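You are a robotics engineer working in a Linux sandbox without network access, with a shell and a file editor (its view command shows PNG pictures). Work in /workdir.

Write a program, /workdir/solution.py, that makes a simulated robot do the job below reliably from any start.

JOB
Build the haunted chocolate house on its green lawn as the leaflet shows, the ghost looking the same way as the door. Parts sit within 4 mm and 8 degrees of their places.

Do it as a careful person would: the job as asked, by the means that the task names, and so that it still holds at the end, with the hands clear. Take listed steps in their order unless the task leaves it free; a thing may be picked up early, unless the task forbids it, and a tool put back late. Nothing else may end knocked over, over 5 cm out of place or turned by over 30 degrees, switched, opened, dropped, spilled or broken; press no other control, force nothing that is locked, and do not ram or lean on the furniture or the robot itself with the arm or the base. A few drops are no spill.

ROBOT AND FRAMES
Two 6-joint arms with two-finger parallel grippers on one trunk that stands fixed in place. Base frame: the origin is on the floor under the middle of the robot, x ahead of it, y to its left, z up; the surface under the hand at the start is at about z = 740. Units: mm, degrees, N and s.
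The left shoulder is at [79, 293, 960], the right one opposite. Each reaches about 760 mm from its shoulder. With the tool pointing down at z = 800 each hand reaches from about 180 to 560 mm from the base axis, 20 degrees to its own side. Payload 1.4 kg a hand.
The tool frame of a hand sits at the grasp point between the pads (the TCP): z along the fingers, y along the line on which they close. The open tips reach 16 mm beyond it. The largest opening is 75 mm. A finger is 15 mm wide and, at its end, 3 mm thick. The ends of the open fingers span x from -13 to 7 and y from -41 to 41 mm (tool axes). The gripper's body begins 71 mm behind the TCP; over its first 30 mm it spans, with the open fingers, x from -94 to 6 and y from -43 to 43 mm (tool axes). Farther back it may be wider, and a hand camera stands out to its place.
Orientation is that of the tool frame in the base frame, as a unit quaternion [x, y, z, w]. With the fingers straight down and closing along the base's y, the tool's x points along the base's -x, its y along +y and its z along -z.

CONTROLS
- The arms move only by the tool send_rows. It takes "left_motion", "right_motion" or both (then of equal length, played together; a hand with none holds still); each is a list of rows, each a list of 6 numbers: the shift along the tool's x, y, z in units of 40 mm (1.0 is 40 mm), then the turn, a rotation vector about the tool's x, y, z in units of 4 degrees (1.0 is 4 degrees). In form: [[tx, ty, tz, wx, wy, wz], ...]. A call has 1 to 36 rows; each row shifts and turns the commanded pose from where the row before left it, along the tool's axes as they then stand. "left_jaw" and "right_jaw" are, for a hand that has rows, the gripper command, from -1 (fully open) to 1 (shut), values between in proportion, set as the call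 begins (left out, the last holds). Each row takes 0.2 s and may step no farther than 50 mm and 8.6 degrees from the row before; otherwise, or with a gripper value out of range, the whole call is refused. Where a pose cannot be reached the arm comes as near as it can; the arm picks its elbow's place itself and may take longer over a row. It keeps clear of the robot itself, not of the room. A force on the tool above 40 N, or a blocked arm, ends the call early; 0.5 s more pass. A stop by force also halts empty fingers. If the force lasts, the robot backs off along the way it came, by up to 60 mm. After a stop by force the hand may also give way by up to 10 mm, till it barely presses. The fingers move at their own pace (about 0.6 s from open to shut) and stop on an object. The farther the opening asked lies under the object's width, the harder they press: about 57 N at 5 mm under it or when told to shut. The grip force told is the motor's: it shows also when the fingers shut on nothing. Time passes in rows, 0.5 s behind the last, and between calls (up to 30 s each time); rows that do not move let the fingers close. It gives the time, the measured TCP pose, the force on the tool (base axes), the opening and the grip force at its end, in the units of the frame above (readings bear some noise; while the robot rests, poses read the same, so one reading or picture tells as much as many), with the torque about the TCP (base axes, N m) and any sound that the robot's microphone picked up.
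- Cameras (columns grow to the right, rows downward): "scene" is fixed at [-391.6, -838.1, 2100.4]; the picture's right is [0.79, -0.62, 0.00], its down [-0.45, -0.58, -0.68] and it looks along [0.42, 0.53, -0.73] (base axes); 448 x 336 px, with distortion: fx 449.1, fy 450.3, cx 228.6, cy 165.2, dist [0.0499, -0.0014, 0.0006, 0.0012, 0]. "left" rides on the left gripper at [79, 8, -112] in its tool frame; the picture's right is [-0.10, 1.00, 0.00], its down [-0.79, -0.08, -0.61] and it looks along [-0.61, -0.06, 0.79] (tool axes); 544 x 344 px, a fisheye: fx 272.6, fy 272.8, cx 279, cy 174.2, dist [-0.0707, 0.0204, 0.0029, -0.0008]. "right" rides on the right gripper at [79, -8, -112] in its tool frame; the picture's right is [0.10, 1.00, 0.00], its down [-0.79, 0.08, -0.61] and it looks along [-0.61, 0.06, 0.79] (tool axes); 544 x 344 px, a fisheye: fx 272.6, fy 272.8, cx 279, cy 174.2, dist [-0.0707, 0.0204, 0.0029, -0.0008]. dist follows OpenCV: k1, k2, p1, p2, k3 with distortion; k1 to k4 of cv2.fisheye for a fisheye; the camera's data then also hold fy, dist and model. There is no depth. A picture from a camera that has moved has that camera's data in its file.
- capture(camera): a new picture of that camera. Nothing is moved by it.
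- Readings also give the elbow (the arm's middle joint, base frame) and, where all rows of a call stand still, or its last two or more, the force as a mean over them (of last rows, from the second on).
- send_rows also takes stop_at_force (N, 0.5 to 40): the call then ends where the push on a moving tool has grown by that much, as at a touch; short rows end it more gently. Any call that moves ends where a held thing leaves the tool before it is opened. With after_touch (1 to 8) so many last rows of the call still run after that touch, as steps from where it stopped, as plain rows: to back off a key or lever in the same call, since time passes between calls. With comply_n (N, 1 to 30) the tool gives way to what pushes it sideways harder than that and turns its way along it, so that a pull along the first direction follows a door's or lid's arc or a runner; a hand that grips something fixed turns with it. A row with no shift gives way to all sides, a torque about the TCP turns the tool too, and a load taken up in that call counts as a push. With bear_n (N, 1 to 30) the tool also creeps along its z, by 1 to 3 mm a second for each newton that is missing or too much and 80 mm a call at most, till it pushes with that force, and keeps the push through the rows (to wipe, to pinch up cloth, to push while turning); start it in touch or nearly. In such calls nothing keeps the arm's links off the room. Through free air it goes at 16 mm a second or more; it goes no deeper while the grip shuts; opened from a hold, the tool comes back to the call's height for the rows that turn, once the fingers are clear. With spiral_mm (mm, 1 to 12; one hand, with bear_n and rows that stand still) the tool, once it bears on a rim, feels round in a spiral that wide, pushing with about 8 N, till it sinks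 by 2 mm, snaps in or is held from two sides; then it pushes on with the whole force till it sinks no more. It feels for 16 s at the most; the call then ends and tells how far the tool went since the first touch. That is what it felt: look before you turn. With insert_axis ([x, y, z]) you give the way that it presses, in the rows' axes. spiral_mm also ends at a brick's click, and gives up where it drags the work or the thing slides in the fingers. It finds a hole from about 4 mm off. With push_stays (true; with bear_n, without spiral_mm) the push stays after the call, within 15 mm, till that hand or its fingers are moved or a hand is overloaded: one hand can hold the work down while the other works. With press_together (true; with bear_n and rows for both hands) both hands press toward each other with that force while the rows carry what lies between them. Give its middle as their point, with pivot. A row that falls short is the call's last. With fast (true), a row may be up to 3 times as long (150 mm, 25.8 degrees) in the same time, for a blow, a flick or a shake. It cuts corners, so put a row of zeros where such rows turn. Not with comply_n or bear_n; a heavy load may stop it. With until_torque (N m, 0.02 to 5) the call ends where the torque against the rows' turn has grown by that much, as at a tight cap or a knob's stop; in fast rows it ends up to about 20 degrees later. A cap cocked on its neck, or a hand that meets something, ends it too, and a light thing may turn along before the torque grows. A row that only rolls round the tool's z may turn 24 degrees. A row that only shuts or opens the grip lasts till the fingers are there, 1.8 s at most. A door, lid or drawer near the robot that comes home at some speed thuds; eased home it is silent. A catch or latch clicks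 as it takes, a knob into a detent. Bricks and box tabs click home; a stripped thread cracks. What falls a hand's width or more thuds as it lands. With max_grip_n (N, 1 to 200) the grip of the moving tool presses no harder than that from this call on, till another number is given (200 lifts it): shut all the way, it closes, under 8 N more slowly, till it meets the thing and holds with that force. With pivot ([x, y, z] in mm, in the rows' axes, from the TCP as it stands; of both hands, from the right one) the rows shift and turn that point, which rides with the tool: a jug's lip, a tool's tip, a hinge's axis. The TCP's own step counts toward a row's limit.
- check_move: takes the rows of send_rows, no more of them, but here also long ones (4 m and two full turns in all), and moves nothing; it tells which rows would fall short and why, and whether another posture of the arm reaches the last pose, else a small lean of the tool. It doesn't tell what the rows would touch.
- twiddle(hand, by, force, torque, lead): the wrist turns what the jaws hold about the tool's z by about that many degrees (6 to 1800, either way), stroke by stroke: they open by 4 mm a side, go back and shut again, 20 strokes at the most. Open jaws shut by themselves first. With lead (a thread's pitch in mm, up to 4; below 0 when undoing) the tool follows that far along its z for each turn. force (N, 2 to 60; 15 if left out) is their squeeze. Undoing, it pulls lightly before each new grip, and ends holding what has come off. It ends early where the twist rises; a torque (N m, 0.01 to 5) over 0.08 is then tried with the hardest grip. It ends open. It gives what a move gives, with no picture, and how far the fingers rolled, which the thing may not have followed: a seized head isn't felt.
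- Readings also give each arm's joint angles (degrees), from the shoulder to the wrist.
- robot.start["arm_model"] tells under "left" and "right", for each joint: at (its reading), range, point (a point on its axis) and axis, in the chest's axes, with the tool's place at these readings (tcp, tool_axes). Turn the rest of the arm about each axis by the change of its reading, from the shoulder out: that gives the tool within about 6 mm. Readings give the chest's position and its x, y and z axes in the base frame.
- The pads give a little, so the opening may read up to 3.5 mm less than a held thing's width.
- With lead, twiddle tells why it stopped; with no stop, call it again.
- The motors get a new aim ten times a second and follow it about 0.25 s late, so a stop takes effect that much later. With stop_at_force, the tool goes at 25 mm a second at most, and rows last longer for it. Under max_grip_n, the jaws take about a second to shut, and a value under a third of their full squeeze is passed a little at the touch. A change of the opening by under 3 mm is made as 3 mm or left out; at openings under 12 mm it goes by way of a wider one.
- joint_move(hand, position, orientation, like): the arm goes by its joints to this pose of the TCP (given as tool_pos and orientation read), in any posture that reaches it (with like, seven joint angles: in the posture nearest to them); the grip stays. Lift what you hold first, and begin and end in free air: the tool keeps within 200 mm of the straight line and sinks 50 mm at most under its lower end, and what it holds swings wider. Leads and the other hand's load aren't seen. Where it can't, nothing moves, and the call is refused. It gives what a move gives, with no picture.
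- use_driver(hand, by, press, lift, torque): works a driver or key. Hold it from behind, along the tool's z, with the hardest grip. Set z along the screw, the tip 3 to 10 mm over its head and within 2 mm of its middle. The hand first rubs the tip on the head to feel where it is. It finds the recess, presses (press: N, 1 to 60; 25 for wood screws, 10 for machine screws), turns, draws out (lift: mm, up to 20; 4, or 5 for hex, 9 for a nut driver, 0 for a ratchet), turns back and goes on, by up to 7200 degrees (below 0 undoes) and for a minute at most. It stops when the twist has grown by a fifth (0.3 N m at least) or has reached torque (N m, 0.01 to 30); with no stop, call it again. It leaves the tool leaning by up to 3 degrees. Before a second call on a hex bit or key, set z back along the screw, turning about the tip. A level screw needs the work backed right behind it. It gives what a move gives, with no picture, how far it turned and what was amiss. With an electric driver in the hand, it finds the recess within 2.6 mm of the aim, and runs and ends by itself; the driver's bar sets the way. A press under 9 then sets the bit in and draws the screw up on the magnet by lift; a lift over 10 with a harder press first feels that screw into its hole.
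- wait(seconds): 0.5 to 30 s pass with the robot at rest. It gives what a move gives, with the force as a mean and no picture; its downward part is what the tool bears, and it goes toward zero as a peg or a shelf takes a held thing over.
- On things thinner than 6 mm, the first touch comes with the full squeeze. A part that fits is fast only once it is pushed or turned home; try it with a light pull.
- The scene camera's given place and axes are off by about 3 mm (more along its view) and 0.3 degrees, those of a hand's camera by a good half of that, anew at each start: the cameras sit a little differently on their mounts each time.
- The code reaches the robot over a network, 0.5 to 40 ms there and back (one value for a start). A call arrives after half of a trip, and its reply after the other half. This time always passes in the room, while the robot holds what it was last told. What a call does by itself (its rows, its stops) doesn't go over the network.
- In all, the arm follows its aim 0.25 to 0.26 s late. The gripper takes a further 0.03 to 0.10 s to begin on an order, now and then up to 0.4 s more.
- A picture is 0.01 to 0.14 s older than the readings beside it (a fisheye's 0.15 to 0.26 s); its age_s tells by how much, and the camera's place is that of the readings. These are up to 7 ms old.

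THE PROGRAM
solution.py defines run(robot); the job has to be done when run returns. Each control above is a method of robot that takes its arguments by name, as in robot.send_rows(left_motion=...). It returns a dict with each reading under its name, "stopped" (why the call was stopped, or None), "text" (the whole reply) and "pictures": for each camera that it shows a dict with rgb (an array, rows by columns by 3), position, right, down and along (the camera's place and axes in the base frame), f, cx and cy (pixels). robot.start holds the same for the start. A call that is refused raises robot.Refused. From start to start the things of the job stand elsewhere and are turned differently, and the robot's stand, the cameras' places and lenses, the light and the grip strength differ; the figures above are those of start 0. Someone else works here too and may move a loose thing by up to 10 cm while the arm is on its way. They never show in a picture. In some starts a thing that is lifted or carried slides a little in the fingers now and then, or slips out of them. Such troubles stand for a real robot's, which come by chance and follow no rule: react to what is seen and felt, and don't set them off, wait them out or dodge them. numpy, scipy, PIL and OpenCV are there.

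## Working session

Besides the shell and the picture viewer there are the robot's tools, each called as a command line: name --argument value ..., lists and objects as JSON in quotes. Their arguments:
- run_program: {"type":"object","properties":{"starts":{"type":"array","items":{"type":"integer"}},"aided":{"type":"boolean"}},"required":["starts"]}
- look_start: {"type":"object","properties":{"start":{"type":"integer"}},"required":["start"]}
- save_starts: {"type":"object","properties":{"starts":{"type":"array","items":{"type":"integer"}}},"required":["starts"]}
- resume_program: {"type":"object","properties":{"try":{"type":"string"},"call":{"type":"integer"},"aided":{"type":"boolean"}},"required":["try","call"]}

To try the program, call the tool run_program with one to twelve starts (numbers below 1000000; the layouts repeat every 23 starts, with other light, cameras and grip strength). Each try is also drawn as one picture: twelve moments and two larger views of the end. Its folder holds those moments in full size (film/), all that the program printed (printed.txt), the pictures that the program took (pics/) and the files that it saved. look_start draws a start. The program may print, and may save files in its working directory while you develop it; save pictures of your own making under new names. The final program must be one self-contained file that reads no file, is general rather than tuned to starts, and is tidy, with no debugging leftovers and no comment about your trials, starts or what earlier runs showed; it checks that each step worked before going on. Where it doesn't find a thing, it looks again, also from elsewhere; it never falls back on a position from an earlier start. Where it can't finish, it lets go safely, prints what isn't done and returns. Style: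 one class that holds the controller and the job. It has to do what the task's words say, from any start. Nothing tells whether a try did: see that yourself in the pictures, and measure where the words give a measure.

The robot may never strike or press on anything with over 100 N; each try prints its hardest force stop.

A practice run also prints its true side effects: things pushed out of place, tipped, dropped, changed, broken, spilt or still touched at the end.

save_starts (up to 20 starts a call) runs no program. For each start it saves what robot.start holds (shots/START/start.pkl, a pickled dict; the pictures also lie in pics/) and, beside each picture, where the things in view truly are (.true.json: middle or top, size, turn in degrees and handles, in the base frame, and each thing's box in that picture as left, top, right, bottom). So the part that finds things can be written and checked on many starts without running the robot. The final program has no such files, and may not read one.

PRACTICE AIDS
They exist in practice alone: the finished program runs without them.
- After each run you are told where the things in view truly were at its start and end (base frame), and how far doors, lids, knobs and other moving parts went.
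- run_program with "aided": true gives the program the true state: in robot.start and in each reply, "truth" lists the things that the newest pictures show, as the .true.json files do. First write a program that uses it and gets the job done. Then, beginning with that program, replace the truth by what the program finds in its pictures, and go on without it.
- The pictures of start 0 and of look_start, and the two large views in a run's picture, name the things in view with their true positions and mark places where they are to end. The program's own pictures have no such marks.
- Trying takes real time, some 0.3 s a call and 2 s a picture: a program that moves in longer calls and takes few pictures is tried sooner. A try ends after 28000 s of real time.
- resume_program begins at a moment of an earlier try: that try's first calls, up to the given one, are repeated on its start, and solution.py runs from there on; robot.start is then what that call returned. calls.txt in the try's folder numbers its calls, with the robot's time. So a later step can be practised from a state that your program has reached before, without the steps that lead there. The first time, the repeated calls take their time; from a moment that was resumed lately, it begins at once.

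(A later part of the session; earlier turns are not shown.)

View /workdir/v/scene_b.png

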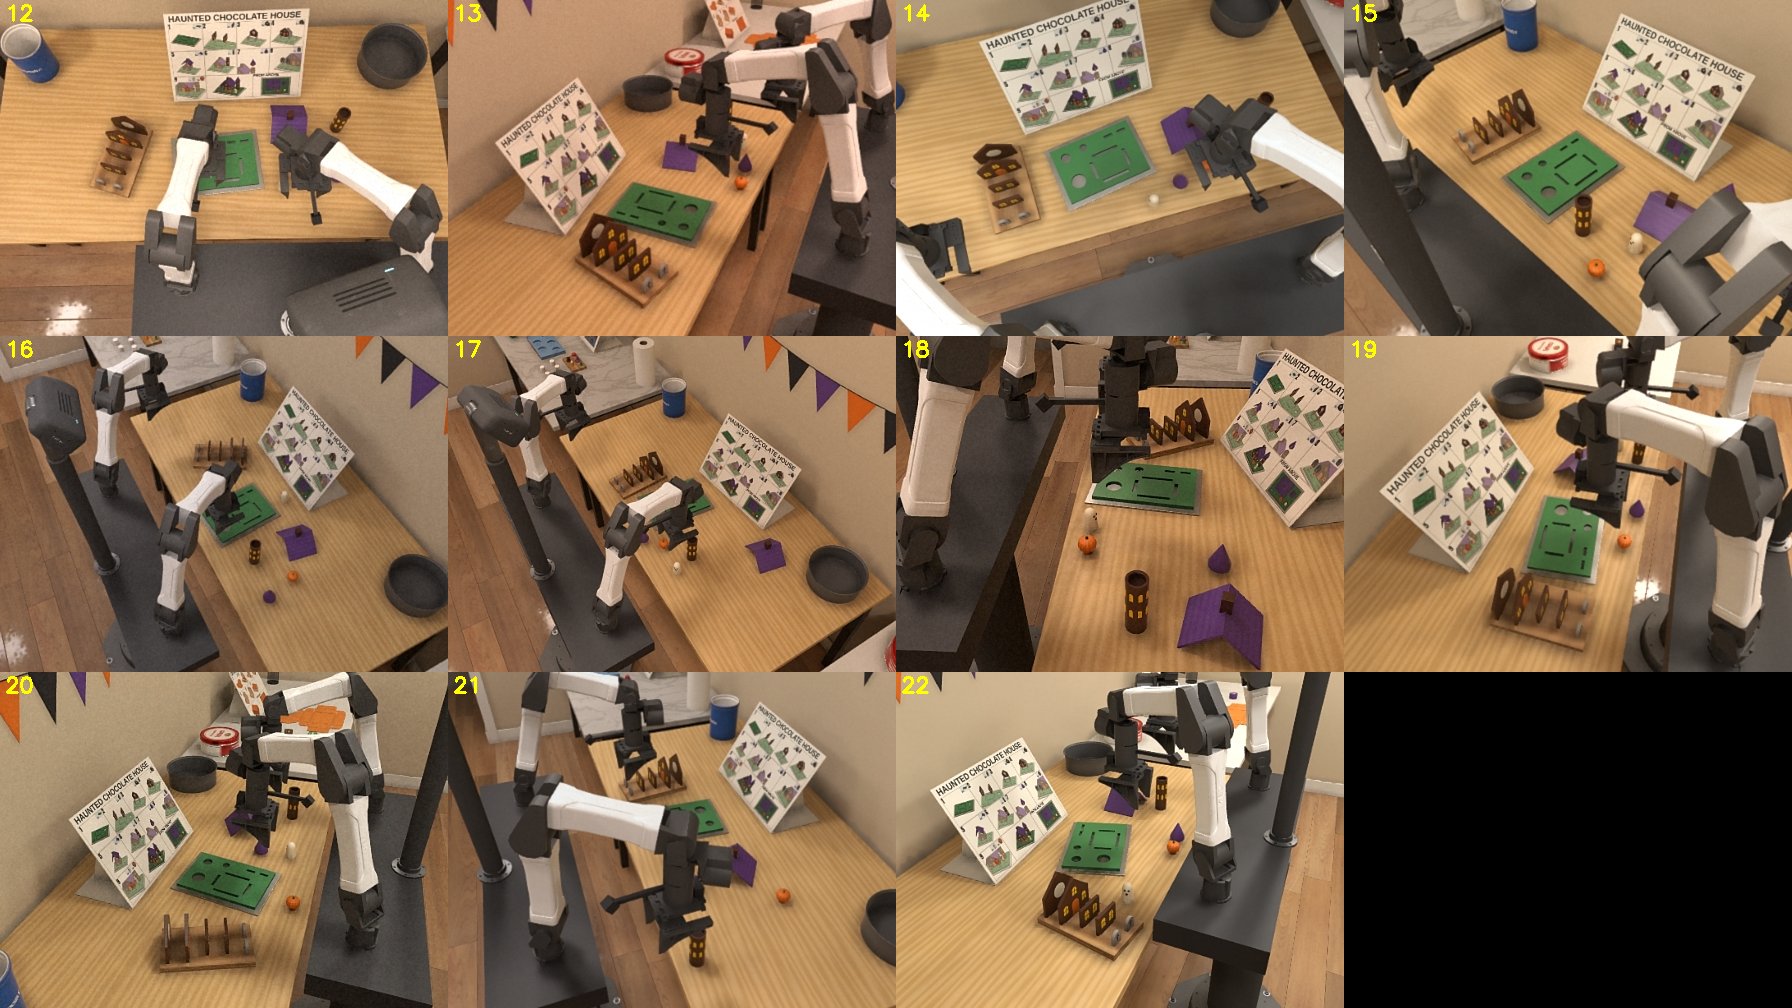

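```bash
cd /workdir; python3 - <<'E'
from truth import *
for s in range(23):
    for t in truth(s):
        if t['name']=='leaflet': print(s,t)
import pickle,numpy as np
from scipy.spatial.transform import Rotation as R
def fk(m,q):
    Rm=np.eye(3);t=np.zeros(3)
    for i in range(7):
        a=np.array(m['axis'][i]);
        if not a.any(): continue
        p=np.array(m['point'][i]); r=R.from_rotvec(a/np.linalg.norm(a)*np.radians(q[i]-m['at'][i])).as_matrix()
        t=t+Rm@(p-r@p); Rm=Rm@r
    return Rm,t
for s in (0,1,5):
  d=pickle.load(open(f'shots/{s}/start.pkl','rb'))
  for h in ('left','right'):
    m=d['arm_model'][h]
    q0=[0,0,0,90,90,90,0]
    print(s,h,d['chest position'],d['chest axes'])
    for i in range(7):
        q=list(q0[:i])+list(m['at'][i:])
        Rm,t=fk(m,q)
        print('  ',i,np.round(Rm@m['point'][i]+t,1),np.round(Rm@m['axis'][i],3))
    Rm,t=fk(m,q0); print('  tcp',np.round(Rm@m['tcp']+t,1),np.round(Rm@np.array(m['tool_axes']).T,3).tolist())
    p=d['pictures'][h]; Rt=R.from_quat(d[h+'_orientation']).as_matrix()
    print('  cam',np.round(Rt.T@(p['position']-d[h+'_tool_pos']),1),[np.round(Rt.T@p[k],4) for k in ('right','down','along')],p['f'],p['cx'],p['cy'],p['dist'])
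E
```

```text
2 {'name': 'leaflet', 'centre': [783.0, 161.0, 873.0], 'size': [420.0, 193.0, 265.0], 'yaw': -91.0, 'tilt': 0, 'foot_top_z': [740.0, 1005.0], 'box': [247, 6, 388, 172]}
20 {'name': 'leaflet', 'centre': [749.0, 43.0, 873.0], 'size': [420.0, 193.0, 265.0], 'yaw': -93.0, 'tilt': 0, 'foot_top_z': [740.0, 1005.0], 'box': [68, 84, 193, 238]}
0 left [0.1, -0.1, 959.9] [[1.0, -0.0002, 0.0], [0.0002, 1.0, 0.0], [0.0, 0.0, 1.0]]
   0 [ 60.  300.  -40.9] [ 0.  0. -1.]
   1 [ 80. 300.   0.] [0. 1. 0.]
   2 [ 80. 300.   0.] [0. 0. 0.]
   3 [ 80.  300.  263.9] [ 0.  1. -0.]
   4 [325. 300. 324.] [0. 1. 0.]
   5 [364.5 300.  250. ] [ 1. -0.  0.]
   6 [325.  300.  214.7] [-0. -0.  1.]
  tcp [281.  300.   83.7] [[-1.0, 0.0, 0.0], [0.0, 1.0, 0.0], [-0.0, 0.0, -1.0]]
  cam [  79.7    9.7 -113.2] [array([-0.0974,  0.9952, -0.0012]), array([-0.7872, -0.0777, -0.6118]), array([-0.609 , -0.0586,  0.791 ])] 272.6 279.0 174.2 [-0.0707  0.0204  0.0029 -0.0008]
0 right [0.1, -0.1, 959.9] [[1.0, -0.0002, 0.0], [0.0002, 1.0, 0.0], [0.0, 0.0, 1.0]]
   0 [  60.  -300.   -40.9] [0. 0. 1.]
   1 [  79.9 -300.     0. ] [-0.  1.  0.]
   2 [  79.9 -300.     0. ] [0. 0. 0.]
   3 [  80.  -299.9  264. ] [-0.  1.  0.]
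   4 [ 325.  -299.9  324. ] [-0.  1.  0.]
   5 [ 364.6 -300.   250. ] [-1. -0.  0.]
   6 [ 325.1 -300.   214.7] [-0. -0. -1.]
  tcp [ 281.1 -300.    83.7] [[-1.0, -0.0, -0.0], [-0.0, 1.0, -0.0], [0.0, 0.0, -1.0]]
  cam [  78.4   -7.5 -112.6] [array([ 0.0954,  0.9955, -0.0012]), array([-0.7872,  0.0746, -0.6122]), array([-0.6094,  0.0593,  0.7907])] 272.6 279.0 174.2 [-0.0707  0.0204  0.0029 -0.0008]
1 left [0.1, -0.0, 960.0] [[1.0, -0.0002, 0.0], [0.0002, 1.0, 0.0], [0.0, 0.0, 1.0]]
   0 [ 60.  300.  -40.9] [ 0.  0. -1.]
   1 [ 80. 300.   0.] [-0.  1.  0.]
   2 [ 80. 300.   0.] [0. 0. 0.]
   3 [ 80. 300. 264.] [-0.  1.  0.]
   4 [325. 300. 324.] [-0.  1.  0.]
   5 [364.5 300.  250. ] [ 1.  0. -0.]
   6 [324.9 300.  214.7] [0. 0. 1.]
  tcp [281.  300.1  83.7] [[-1.0, -0.0, -0.0], [-0.0, 1.0, -0.0], [0.0, 0.0, -1.0]]
  cam [  77.4    6.9 -113.1] [array([-0.0968,  0.9953, -0.001 ]), array([-0.7875, -0.0772, -0.6114]), array([-0.6087, -0.0585,  0.7913])] 272.6 279.0 174.2 [-0.0707  0.0204  0.0029 -0.0008]
1 right [0.1, -0.0, 960.0] [[1.0, -0.0002, 0.0], [0.0002, 1.0, 0.0], [0.0, 0.0, 1.0]]
   0 [  60.  -300.   -40.9] [0. 0. 1.]
   1 [  80. -300.    0.] [0. 1. 0.]
   2 [  80. -300.    0.] [0. 0. 0.]
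   3 [  80. -300.  264.] [ 0.  1. -0.]
   4 [ 325. -300.  324.] [ 0.  1. -0.]
   5 [ 364.5 -300.   250. ] [-1. -0.  0.]
   6 [ 325.  -300.   214.7] [-0. -0. -1.]
  tcp [ 281.  -300.    83.7] [[-1.0, -0.0, -0.0], [-0.0, 1.0, -0.0], [0.0, -0.0, -1.0]]
  cam [  78.8   -7.7 -112.4] [array([9.770e-02, 9.952e-01, 8.000e-04]), array([-0.7872,  0.0778, -0.6118]), array([-0.6089,  0.0591,  0.791 ])] 272.6 279.0 174.2 [-0.0707  0.0204  0.0029 -0.0008]
5 left [-0.1, 0.2, 959.8] [[1.0, -0.0002, 0.0], [0.0002, 1.0, 0.0], [0.0, 0.0, 1.0]]
   0 [ 60.  300.  -40.9] [ 0.  0. -1.]
   1 [ 80. 300.   0.] [-0.  1.  0.]
   2 [ 80. 300.   0.] [0. 0. 0.]
   3 [ 79.9 300.  264. ] [-0.  1.  0.]
   4 [325. 300. 324.] [-0.  1.  0.]
   5 [364.5 300.  250. ] [1. 0. 0.]
   6 [325.  300.  214.7] [-0.  0.  1.]
  tcp [281.  300.   83.8] [[-1.0, 0.0, 0.0], [-0.0, 1.0, -0.0], [-0.0, -0.0, -1.0]]
  cam [  77.6    6.8 -112.6] [array([-0.0969,  0.9953, -0.0019]), array([-0.786 , -0.0777, -0.6133]), array([-0.6106, -0.0578,  0.7898])] 272.6 279.0 174.2 [-0.0707  0.0204  0.0029 -0.0008]
5 right [-0.1, 0.2, 959.8] [[1.0, -0.0002, 0.0], [0.0002, 1.0, 0.0], [0.0, 0.0, 1.0]]
   0 [  60.  -300.   -40.9] [0. 0. 1.]
   1 [  80. -300.   -0.] [0. 1. 0.]
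   2 [  80. -300.   -0.] [0. 0. 0.]
   3 [  80. -300.  264.] [ 0.  1. -0.]
   4 [ 325. -300.  324.] [0. 1. 0.]
   5 [ 364.5 -300.1  250. ] [-1.  0. -0.]
   6 [ 324.9 -300.   214.7] [-0. -0. -1.]
  tcp [ 281.  -300.    83.7] [[-1.0, 0.0, -0.0], [0.0, 1.0, -0.0], [0.0, -0.0, -1.0]]
  cam [  79.    -8.1 -112.5] [array([ 9.760e-02,  9.952e-01, -5.000e-04]), array([-0.7857,  0.0768, -0.6139]), array([-0.6109,  0.0602,  0.7894])] 272.6 279.0 174.2 [-0.0707  0.0204  0.0029 -0.0008]
```

```bash
cd /workdir; cat > kin.py <<'E'
import numpy as np
from scipy.spatial.transform import Rotation as Rot
SIDE={'left':1.0,'right':-1.0}
def rx(a): c,s=np.cos(np.radians(a)),np.sin(np.radians(a)); return np.array([[1,0,0],[0,c,-s],[0,s,c]])
def ry(a): c,s=np.cos(np.radians(a)),np.sin(np.radians(a)); return np.array([[c,0,s],[0,1,0],[-s,0,c]])
def rz(a): c,s=np.cos(np.radians(a)),np.sin(np.radians(a)); return np.array([[c,-s,0],[s,c,0],[0,0,1]])
def pose(R=np.eye(3),p=(0,0,0)):
    T=np.eye(4);T[:3,:3]=R;T[:3,3]=p;return T
def inv(T):
    return pose(T[:3,:3].T,-T[:3,:3].T@T[:3,3])
DOWN=np.diag([-1.,1,-1])
LO=np.array([-148,-88,2,-88,2,-118.]);HI=np.array([173,118,175,88,178,118.])
def fk(hand,q,links=False):
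    s=SIDE[hand]
    R=rz(-s*q[0]);p=np.array([60,300*s,960.])+R@[20,0,0];P=[p]
    R=R@ry(q[1]);p=p+R@[0,0,264];P.append(p)
    R=R@ry(q[2]-90);p=p+R@[245,0,60];P.append(p)
    R=R@ry(q[3]-90);p=p+R@[0,0,-74];P.append(p)
    R=R@rx(s*(q[4]-90))@rz(s*q[5])
    p=p+R@[-44,0,-166.3]
    T=pose(R@DOWN,p)
    return (T,P) if links else T
def ik(hand,T):
    s=SIDE[hand]
    R=T[:3,:3]@DOWN
    w=T[:3,3]-R@[-44,0,-166.3]-[60,300*s,960.]
    az=np.degrees(np.arctan2(w[1],w[0]))
    M=rz(-az)@R
    side=np.degrees(np.arcsin(np.clip(-M[1,2],-1,1)))
    pitch=np.degrees(np.arctan2(M[0,2],M[2,2]))
    roll=np.degrees(np.arctan2(M[1,0],M[1,1]))
    r=np.hypot(w[0],w[1])-20+74*np.sin(np.radians(pitch)); z=w[2]+74*np.cos(np.radians(pitch))
    d=np.hypot(r,z);a,b=264.,np.hypot(245,60)
    if d>=a+b or d<20: return None
    q2=np.degrees(np.arctan2(r,z)-np.arccos((a*a+d*d-b*b)/(2*a*d)))
    bend=np.degrees(np.arccos((d*d-a*a-b*b)/(2*a*b)))
    q3=bend+np.degrees(np.arctan2(60,245))
    return np.array([-s*az,q2,q3,pitch-q2-(q3-90)+90,90+s*side,s*roll])
if __name__=='__main__':
    import pickle
    for st in (0,1,5):
        d=pickle.load(open(f'shots/{st}/start.pkl','rb'))
        for h in SIDE:
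            q=np.delete(d[h+'_joint angles'],2)
            T=pose(Rot.from_quat(d[h+'_orientation']).as_matrix(),d[h+'_tool_pos'])
            print(q,np.round(ik(h,T),1),np.round(fk(h,q)[:3,3]-T[:3,3],1))
    q=np.array([20,30,70,40,60,50.])
    for h in SIDE: print(ik(h,fk(h,q)))
E
python3 kin.py
cat > base.py <<'E'
import pickle
class Base:
    def __init__(s,robot):
        s.r=robot; s.last=robot.start; s.log=[]
        s.cmd={h:s.meas(h) for h in SIDE}
    def meas(s,h,d=None):
        d=d or s.last
        return pose(Rot.from_quat(d[h+'_orientation']).as_matrix(),d[h+'_tool_pos'])
    def rows(s,A,B,step=35,ang=7):
        rv=Rot.from_matrix(A[:3,:3].T@B[:3,:3]).as_rotvec()
        n=max(1,int(np.ceil(max(np.linalg.norm(B[:3,3]-A[:3,3])/step,np.degrees(np.linalg.norm(rv))/ang))))
        out=[];prev=A
        for i in range(1,n+1):
            T=pose(A[:3,:3]@Rot.from_rotvec(rv*i/n).as_matrix(),A[:3,3]+(B[:3,3]-A[:3,3])*i/n)
            D=inv(prev)@T; prev=T
            out.append([float(x) for x in list(D[:3,3]/40)+list(np.degrees(Rot.from_matrix(D[:3,:3]).as_rotvec())/4)])
        return out
    def go(s,h,T,step=35,**kw):
        q=ik(h,T)
        print('goal q',None if q is None else np.round(q))
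        rows=s.rows(s.cmd[h],T,step)
        for i in range(0,len(rows),36):
            s.last=s.r.send_rows(**{h+'_motion':rows[i:i+36]},**kw)
        s.cmd[h]=T
        M=s.meas(h)
        print(h,'t',s.last['t'],'goal',np.round(T[:3,3],1),'err',np.round(M[:3,3]-T[:3,3],1),np.round(np.degrees(Rot.from_matrix(M[:3,:3]@T[:3,:3].T).as_rotvec()),1),'F',s.last[h+'_contact_force'],s.last['stopped'],list(s.last.get('pictures',{})))
    def cap(s,c):
        s.last2=s.r.capture(camera=c); s.log.append(s.last2); return s.last2
    def save(s):
        pickle.dump(s.log,open('log.pkl','wb'))
E
cat kin.py | sed '/^if __name__/,$d' > solution.py; cat base.py >> solution.py; cat >> solution.py <<'E'
def run(robot):
    b=Base(robot)
    b.go('right',pose(DOWN,[300,-300,980]))
    print(b.last['text']); print(b.last.keys())
    b.go('left',pose(rz(-10)@ry(-20)@DOWN,[520,220,1000]))
    c=b.cap('left'); print(c['text']); print(c.keys())
    b.go('left',pose(rz(-10)@ry(-15)@DOWN,[600,270,930]))
    b.cap('left')
    b.go('left',pose(rz(-15)@ry(-15)@DOWN,[590,150,920]))
    b.cap('left')
    b.go('left',pose(rz(-10)@ry(-20)@DOWN,[590,180,860]))
    b.cap('left')
    b.go('left',pose(rz(0)@ry(0)@DOWN,[420,200,900]))
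    b.cap('left')
    b.go('left',pose(rz(0)@ry(20)@DOWN,[420,200,900]))
    b.cap('left')
    for i in range(4):
        b.go('left',b.cmd['left']@pose(np.eye(3),[0,0,0.01]))
    b.cap('scene')
    b.save()
E
```

```text
[19.1 17.6 89.1 73.2 90.2 19. ] [19.1 17.7 89.  73.1 90.2 18.9] [-0.4  0.4  0.1]
[35.1 23.  81.7 75.2 90.2 35. ] [35.1 22.9 81.8 75.2 90.2 34.9] [ 0.2  0.1 -0.1]
[-30.4   4.7  92.1  82.8  90.3 -30.2] [-30.4   4.7  92.1  82.8  90.2 -30.3] [-0.1  0.3  0.1]
[-35.8   3.8  93.   82.8  90.5 -35.7] [-35.9   3.8  93.   82.9  90.5 -35.8] [ 0.5  0.3 -0. ]
[-47.    3.4  98.3  78.1  90.4 -46.8] [-47.    3.4  98.2  78.2  90.4 -46.8] [-0.3 -0.1 -0.5]
[47.6 24.7 72.2 82.9 89.7 47.5] [47.6 24.7 72.2 82.9 89.7 47.5] [ 0.1 -0.1  0. ]
[20. 30. 70. 40. 60. 50.]
[20. 30. 70. 40. 60. 50.]
```

run_program --starts '[2]' --aided true

```text
start 2: the program ran to its end; ended at 13 s after 18 calls; force stops 0; side effects: none; picture: runs/004_start2/film.png
truly, at the start (base frame, mm): chocolate lawn middle [461.0, 221.0, 748.0], turned -1.0 degrees; moon gable middle [529.0, 514.0, 807.0], turned -62.0 degrees; door gable middle [486.0, 491.0, 807.0], turned -62.0 degrees; purple roof middle [448.0, -196.0, 786.0], turned -85.0 degrees; side wall middle [444.0, 469.0, 780.0], turned -62.0 degrees; side wall middle [401.0, 447.0, 780.0], turned -62.0 degrees; round tower middle [544.0, 9.0, 799.0], turned -52.0 degrees; purple spire middle [284.0, -206.0, 772.0], turned 41.0 degrees; tombstone middle [346.0, 449.0, 770.0], turned -62.0 degrees; tombstone middle [372.0, 400.0, 770.0], turned -62.0 degrees; chocolate ghost middle [323.0, -12.0, 769.0], turned 73.0 degrees; chocolate pumpkin middle [256.0, 294.0, 763.0], turned -29.0 degrees; slotted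 block middle [444.0, 469.0, 749.0], turned -62.0 degrees; leaflet middle [783.0, 161.0, 873.0], turned -91.0 degrees
truly, at the end (base frame, mm): chocolate lawn middle [461.0, 221.0, 748.0], turned -1.0 degrees; moon gable middle [529.0, 514.0, 807.0], turned -62.0 degrees; door gable middle [486.0, 491.0, 807.0], turned -62.0 degrees; purple roof middle [448.0, -196.0, 786.0], turned -85.0 degrees; side wall middle [444.0, 469.0, 780.0], turned -62.0 degrees; side wall middle [401.0, 447.0, 780.0], turned -62.0 degrees; round tower middle [544.0, 9.0, 799.0], turned -52.0 degrees; purple spire middle [284.0, -206.0, 772.0], turned 41.0 degrees; tombstone middle [346.0, 449.0, 770.0], turned -62.0 degrees; tombstone middle [372.0, 400.0, 770.0], turned -62.0 degrees; chocolate ghost middle [323.0, -12.0, 769.0], turned 73.0 degrees; chocolate pumpkin middle [256.0, 294.0, 763.0], turned -29.0 degrees; slotted block middle [444.0, 469.0, 749.0], turned -62.0 degrees; leaflet middle [783.0, 161.0, 873.0], turned -91.0 degrees
ce: [-0.4, -0.6, 0.4]
left_wrist_torque: [0.03, 0.0, 0.04]
left_finger_gap: 75.1
left_grip_force: 0.0
left_joint angles: [4.0, 17.4, 0.0, 89.4, 72.8, 90.4, 3.9]
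left_elbow: [158.0, 292.9, 1212.0]
right_tool_pos: [299.2, -300.3, 981.3]
right_orientation: [0.001, 1.0, -0.002, 0.001]
right_contact_force: [0.3, 0.2, 0.0]
right_wrist_torque: [-0.01, 0.0, -0.05]
right_finger_gap: 75.1
right_grip_force: 0.1
right_joint angles: [0.0, 2.3, 0.0, 102.0, 75.6, 90.2, 0.2]
right_elbow: [91.2, -299.9, 1224.1]
right joints allow a turn about the tool's z of: [120.0, -120.0]
chest position: [-0.1, 0.1, 960.0]
chest axes: [[1.0, 0.0, 0.0], [0.0, 1.0, 0.0], [0.0, 0.0, 1.0]]
dict_keys(['stopped', 'text', 't', 'left_tool_pos', 'left_orientation', 'left_contact_force', 'left_wrist_torque', 'left_finger_gap', 'left_grip_force', 'left_joint angles', 'left_elbow', 'right_tool_pos', 'right_orientation', 'right_contact_force', 'right_wrist_torque', 'right_finger_gap', 'right_grip_force', 'right_joint angles', 'right_elbow', "right joints allow a turn about the tool's z of", 'chest position', 'chest axes', 'truth', 'pictures'])
goal q [10. 39. 48. 74. 90. -0.]
left t 3.9 goal [ 520.  220. 1000.] err [ 1.7  1.7 -2.9] [-0.2 -0.2  0.4] F [-2.4, 0.3, -0.3] None []
taken
dict_keys(['stopped', 'text', 'taken', 'truth', 'pictures'])
goal q None
left t 5.0 goal [600. 270. 930.] err [ -3.9 -25.8  39.2] [ -1.3 -10.8   0.3] F [-0.6, 0.4, -1.1] None []
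goal q None
left t 6.1 goal [590. 150. 920.] err [14.  26.3 43.6] [ -3.4 -13.9   2.4] F [-10.6, 1.9, -5.1] None []
goal q [13. 61. 40. 59. 91.  3.]
left t 7.0 goal [590. 180. 860.] err [-37.2  36.7  34.2] [-0.2 -1.7  2.4] F [1.8, -0.7, 0.0] None []
goal q [14. 34. 79. 67. 90. 14.]
left t 8.8 goal [420. 200. 900.] err [-39.6  29.6  29.4] [-0.2 -1.6  2.4] F [0.7, -0.5, 0.3] None []
goal q [12. 57. 45. 98. 86. 12.]
left t 10.0 goal [420. 200. 900.] err [-18.4  26.2  20.1] [-1.1 -8.6  2.6] F [-1.9, 0.9, -1.7] None []
goal q [12. 57. 45. 98. 86. 12.]
left t 10.7 goal [420. 200. 900.] err [-18.1  26.2  20.2] [-1.2 -8.7  2.7] F [-1.0, 0.4, -1.2] None []
goal q [12. 57. 45. 98. 86. 12.]
left t 11.4 goal [420. 200. 900.] err [-18.1  26.2  20.2] [-1.2 -8.7  2.7] F [-1.0, 0.4, -0.8] None []
goal q [12. 57. 45. 98. 86. 12.]
left t 12.1 goal [420. 200. 900.] err [-18.1  26.2  20.2] [-1.2 -8.7  2.7] F [-1.3, -0.2, 0.4] None []
goal q [12. 57. 45. 98. 86. 12.]
left t 12.8 goal [420. 200. 900.] err [-18.   26.2  20.2] [-1.2 -8.7  2.7] F [-1.3, 0.3, -1.1] None []
```

```bash
cd /workdir; ls runs/004_start2 runs/004_start2/pics; cat runs/004_start2/calls.txt; head -8 runs/004_start2/printed.txt; python3 - <<'E'
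import pickle,cv2
from montage import mont
L=pickle.load(open('runs/004_start2/log.pkl','rb'))
ims=[list(l['pictures'].values())[0]['rgb'][:,:,::-1] for l in L]
cv2.imwrite('v/m.png',mont(ims[:6],3))
print(L[0]['truth'][:2])
E
```

```text
runs/004_start2:
calls.txt
film
film.png
log.pkl
pics
printed.txt
solution.py

runs/004_start2/pics:
000_left.json
000_left.png
000_right.json
000_right.png
000_scene.json
000_scene.png
003_left.json
003_left.png
005_left.json
005_left.png
008_left.json
008_left.png
010_left.json
010_left.png
012_left.json
012_left.png
014_left.json
014_left.png
020_scene.json
020_scene.png
1 2.3 s send_rows
2 3.9 s send_rows
3 3.9 s capture
4 5.0 s send_rows
5 5.0 s capture
6 6.1 s send_rows
7 6.1 s capture
8 7.0 s send_rows
9 7.0 s capture
10 8.8 s send_rows
11 8.8 s capture
12 10.0 s send_rows
13 10.0 s capture
14 10.7 s send_rows
15 11.4 s send_rows
16 12.1 s send_rows
17 12.8 s send_rows
18 12.8 s capture
goal q [  0.   3. 102.  75.  90.  -0.]
right t 2.3 goal [ 300. -300.  980.] err [-0.8 -0.3  1.3] [-0.2 -0.1 -0.1] F [0.3, 0.2, 0.0] None []
t: 2.3
left_tool_pos: [367.5, 276.4, 958.5]
left_orientation: [0.001, 1.0, 0.003, 0.004]
left_contact_force: [-0.4, -0.6, 0.4]
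left_wrist_torque: [0.03, 0.0, 0.04]
left_finger_gap: 75.1
[{'name': 'chocolate lawn', 'centre': [461.0, 221.0, 748.0], 'size': [280.0, 200.0, 16.0], 'yaw': -1.0, 'tilt': 0, 'foot_top_z': [740.0, 756.0]}, {'name': 'moon gable', 'centre': [529.0, 514.0, 807.0], 'size': [110.0, 8.0, 118.0], 'yaw': -62.0, 'tilt': 0, 'foot_top_z': [748.0, 866.0]}]
```

View /workdir/v/m.png

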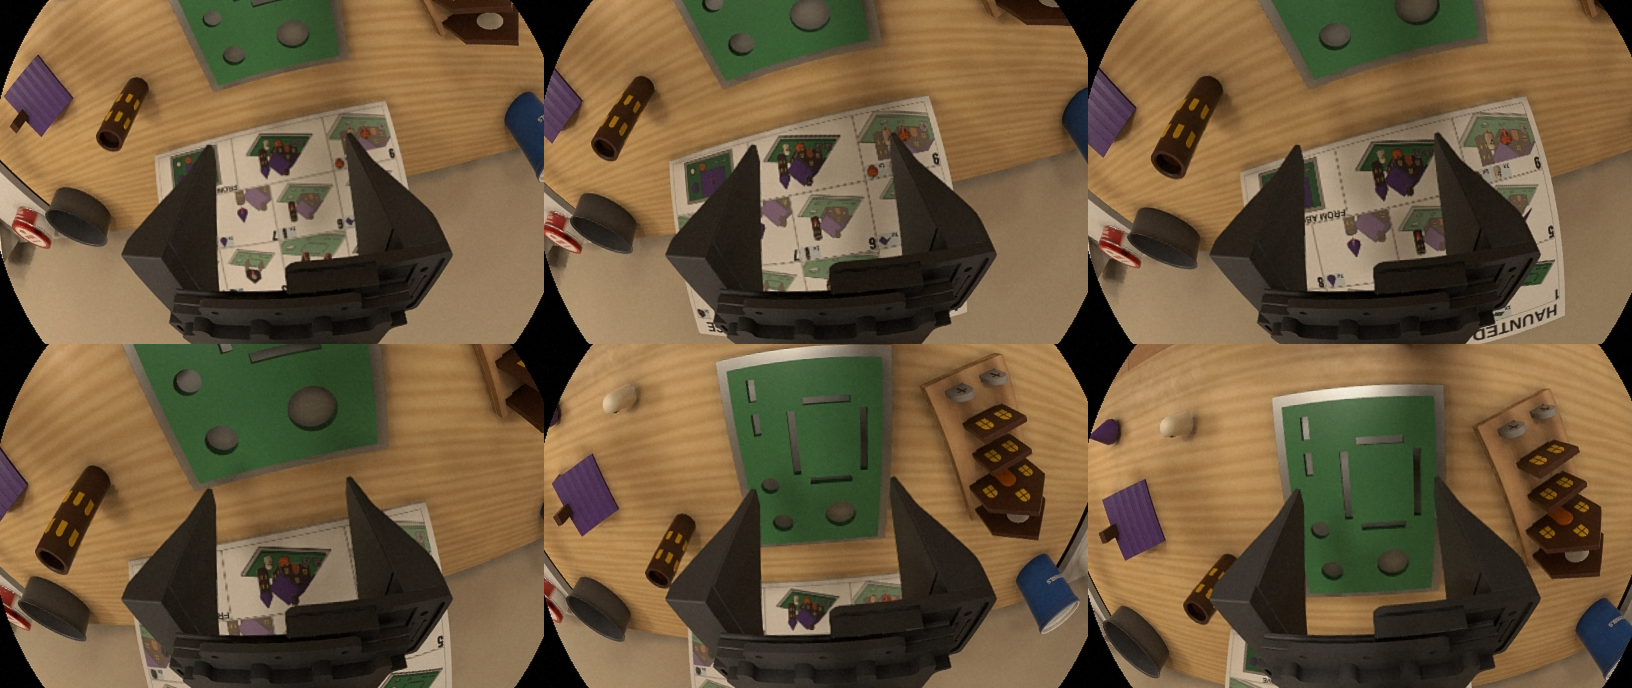

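View /workdir/runs/004_start2/film.png

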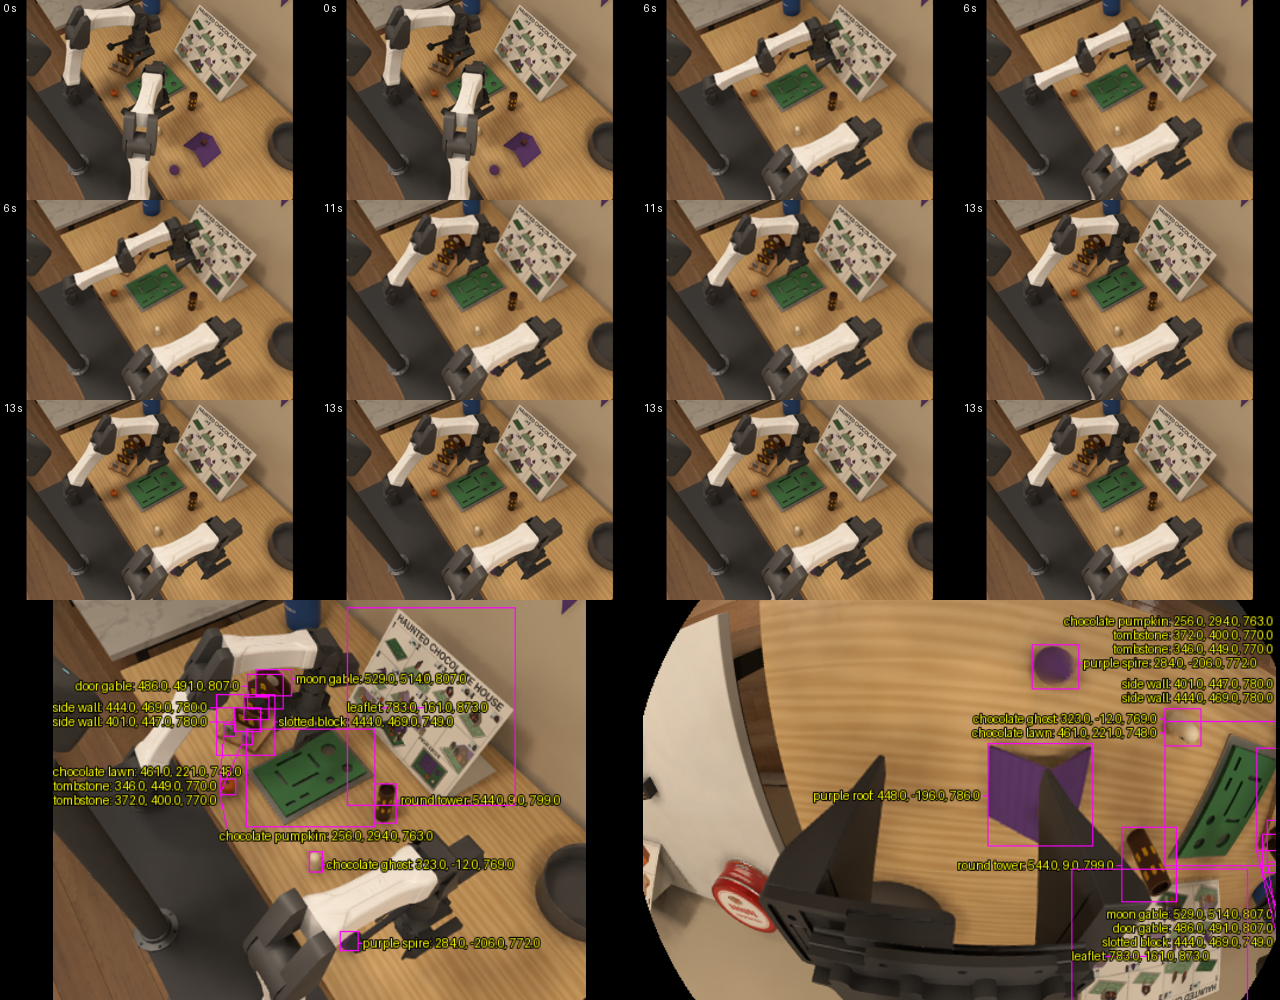

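```bash
cd /workdir; cat > mk.sh <<'E'
#!/bin/bash
cat kin.py | sed '/^if __name__/,$d' > solution.py; cat base.py >> solution.py; cat $1 >> solution.py
E
chmod +x mk.sh; cat > e1.py <<'E'
def run(robot):
    b=Base(robot)
    b.go('right',pose(DOWN,[300,-300,980]))
    b.go('left',pose(ry(-40)@DOWN,[560,300,1020]))
    for x,y,z,p in ((720,310,1010,62),(720,210,1010,62),(715,110,1010,62),(710,20,1010,62),(680,60,940,55),(690,160,930,55),(690,280,930,55),(670,290,850,45),(670,190,850,45),(660,110,860,45)):
        b.go('left',pose(rz(-12 if y<100 else -5)@ry(-p)@DOWN,[x,y,z]))
        b.cap('left')
    b.save()
E
./mk.sh e1.py; python3 - <<'E'
from kin import *
for x,y,z,p in ((720,310,1010,62),(720,210,1010,62),(715,110,1010,62),(710,20,1010,62),(680,60,940,55),(690,160,930,55),(690,280,930,55),(670,290,850,45),(670,190,850,45),(660,110,860,45)):
    print(ik('left',pose(rz(-12 if y<100 else -5)@ry(-p)@DOWN,[x,y,z])))
E
```

```text
[-2.250458   48.8655098  48.47293643 20.85265213 83.60200955 -3.41810954]
[ 8.41090911 50.96386082 44.71966867 22.3586017  93.0112615   1.602801  ]
[ 18.68483129  63.43618671  20.77912479  34.4741395  102.05722693
   6.52135419]
None
[22.98404515 57.81491071 42.81455068 24.86983458 98.97930226  6.3523659 ]
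[14.08483044 50.60339742 58.46298757 16.27417431 97.43153321  5.24029678]
[ 1.1389374  45.97965524 66.79501649 12.28652304 86.83799111 -2.21686604]
[ 0.26937021 52.42855935 67.40965987 15.25953792 86.65684214 -3.34886353]
[11.06709169 55.11284509 62.36681159 17.68125572 94.28606513  4.29810799]
[ 19.54942946  58.190035    54.06979172  23.67376276 100.23208947
  10.39927248]
```

run_program --starts '[2]'

```text
start 2: the program ran to its end; ended at 16 s after 22 calls; force stops 0; side effects: none; picture: runs/005_start2/film.png
truly, at the start (base frame, mm): chocolate lawn middle [461.0, 221.0, 748.0], turned -1.0 degrees; moon gable middle [529.0, 514.0, 807.0], turned -62.0 degrees; door gable middle [486.0, 491.0, 807.0], turned -62.0 degrees; purple roof middle [448.0, -196.0, 786.0], turned -85.0 degrees; side wall middle [444.0, 469.0, 780.0], turned -62.0 degrees; side wall middle [401.0, 447.0, 780.0], turned -62.0 degrees; round tower middle [544.0, 9.0, 799.0], turned -52.0 degrees; purple spire middle [284.0, -206.0, 772.0], turned 41.0 degrees; tombstone middle [346.0, 449.0, 770.0], turned -62.0 degrees; tombstone middle [372.0, 400.0, 770.0], turned -62.0 degrees; chocolate ghost middle [323.0, -12.0, 769.0], turned 73.0 degrees; chocolate pumpkin middle [256.0, 294.0, 763.0], turned -29.0 degrees; slotted block middle [444.0, 469.0, 749.0], turned -62.0 degrees; leaflet middle [783.0, 161.0, 873.0], turned -91.0 degrees
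truly, at the end (base frame, mm): chocolate lawn middle [461.0, 221.0, 748.0], turned -1.0 degrees; moon gable middle [529.0, 514.0, 807.0], turned -62.0 degrees; door gable middle [486.0, 491.0, 807.0], turned -62.0 degrees; purple roof middle [448.0, -196.0, 786.0], turned -85.0 degrees; side wall middle [444.0, 469.0, 780.0], turned -62.0 degrees; side wall middle [401.0, 447.0, 780.0], turned -62.0 degrees; round tower middle [544.0, 9.0, 799.0], turned -52.0 degrees; purple spire middle [284.0, -206.0, 772.0], turned 41.0 degrees; tombstone middle [346.0, 449.0, 770.0], turned -62.0 degrees; tombstone middle [372.0, 400.0, 770.0], turned -62.0 degrees; chocolate ghost middle [323.0, -12.0, 769.0], turned 73.0 degrees; chocolate pumpkin middle [256.0, 294.0, 763.0], turned -29.0 degrees; leaflet middle [783.0, 161.0, 873.0], turned -91.0 degrees; slotted block middle [444.0, 469.0, 749.0], turned -62.0 degrees
goal q [  0.   3. 102.  75.  90.  -0.]
right t 2.3 goal [ 300. -300.  980.] err [-0.8 -0.3  1.3] [-0.2 -0.1 -0.1] F [0.3, 0.2, 0.0] None []
goal q [-0. 24. 72. 44. 90.  0.]
left t 4.0 goal [ 560.  300. 1020.] err [-0.3 -0.4 -2.2] [-0.1  0.4  0.2] F [-2.5, 0.0, -0.5] None []
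goal q [-2. 49. 48. 21. 84. -3.]
left t 5.6 goal [ 720.  310. 1010.] err [-0.4 -0.6 -2.8] [0.  0.2 0.3] F [-3.1, -0.3, -0.4] None []
goal q [ 8. 51. 45. 22. 93.  2.]
left t 6.8 goal [ 720.  210. 1010.] err [ 2.  -0.4  0.6] [-0.  -0.2  0.2] F [-2.8, 0.2, -1.2] None []
goal q [ 19.  63.  21.  34. 102.   7.]
left t 7.9 goal [ 715.  110. 1010.] err [-1.  -0.1  4.5] [-0.4 -1.3 -0. ] F [-2.2, 0.9, -0.8] None []
goal q None
left t 8.6 goal [ 710.   20. 1010.] err [ -3.   72.2 -20.8] [1.1 2.3 5.5] F [-21.0, 7.6, -8.6] None []
goal q [23. 58. 43. 25. 99.  6.]
left t 9.7 goal [680.  60. 940.] err [-5.  69.  -6.8] [0.3 1.1 5.6] F [3.0, -0.6, -0.1] None []
goal q [14. 51. 58. 16. 97.  5.]
left t 10.9 goal [690. 160. 930.] err [-13.4  68.8  -7.7] [0.4 1.2 5.7] F [3.2, -0.1, -0.7] None []
goal q [ 1. 46. 67. 12. 87. -2.]
left t 12.2 goal [690. 280. 930.] err [-22.   66.8  -2.9] [0.2 0.2 5.7] F [0.6, -0.5, 1.4] None []
goal q [ 0. 52. 67. 15. 87. -3.]
left t 13.3 goal [670. 290. 850.] err [-22.7  64.2   0.2] [-0.1 -0.5  5.5] F [0.1, 0.1, 0.6] None []
goal q [11. 55. 62. 18. 94.  4.]
left t 14.4 goal [670. 190. 850.] err [-13.3  66.7  -1.8] [-0.2 -0.5  5.3] F [-2.1, -0.4, 0.1] None []
goal q [ 20.  58.  54.  24. 100.  10.]
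left t 15.5 goal [660. 110. 860.] err [-4.9 65.5 -0.9] [-0.3 -0.6  5.3] F [-2.6, 0.4, 0.1] None []
```

```bash
cd /workdir; cat > cam.py <<'E'
import numpy as np,cv2
from kin import *
def campose(p): return pose(np.array([p['right'],p['down'],p['along']]).T,p['position'])
def proj(p,X,C=None):
    C=campose(p) if C is None else C
    Y=(X-C[:3,3])@C[:3,:3]
    k=p['dist']
    if p['model']=='fisheye':
        r=np.hypot(Y[...,0],Y[...,1])+1e-9;th=np.arctan2(r,Y[...,2]);t2=th*th
        d=th*(1+t2*(k[0]+t2*(k[1]+t2*(k[2]+t2*k[3]))))/r
        x,y=Y[...,0]*d,Y[...,1]*d
    else:
        a,b=Y[...,0]/Y[...,2],Y[...,1]/Y[...,2];r2=a*a+b*b;d=1+r2*(k[0]+r2*(k[1]+r2*k[4]))
        x=a*d+2*k[2]*a*b+k[3]*(r2+2*a*a);y=b*d+k[2]*(r2+2*b*b)+2*k[3]*a*b
    return np.stack([x*p['f']+p['cx'],y*p['fy']+p['cy']],-1)
def rectify(p,O,U,V,w,h,res,C=None):
    u,v=np.meshgrid(np.arange(int(w/res))*res,np.arange(int(h/res))*res)
    X=np.array(O)+u[...,None]*np.array(U)+v[...,None]*np.array(V)
    m=proj(p,X,C).astype(np.float32)
    return cv2.remap(p['rgb'][:,:,::-1].copy(),m[...,0],m[...,1],cv2.INTER_CUBIC)
E
python3 - <<'E'
import pickle,cv2
from montage import mont
L=pickle.load(open('runs/005_start2/log.pkl','rb'))
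ims=[list(l['pictures'].values())[0]['rgb'][::-1,::-1,::-1] for l in L]
cv2.imwrite('v/m.png',mont([ims[i][110:] for i in (0,2,4,6,8,9)],2,1.7))
E
```

```text
(no output)
```

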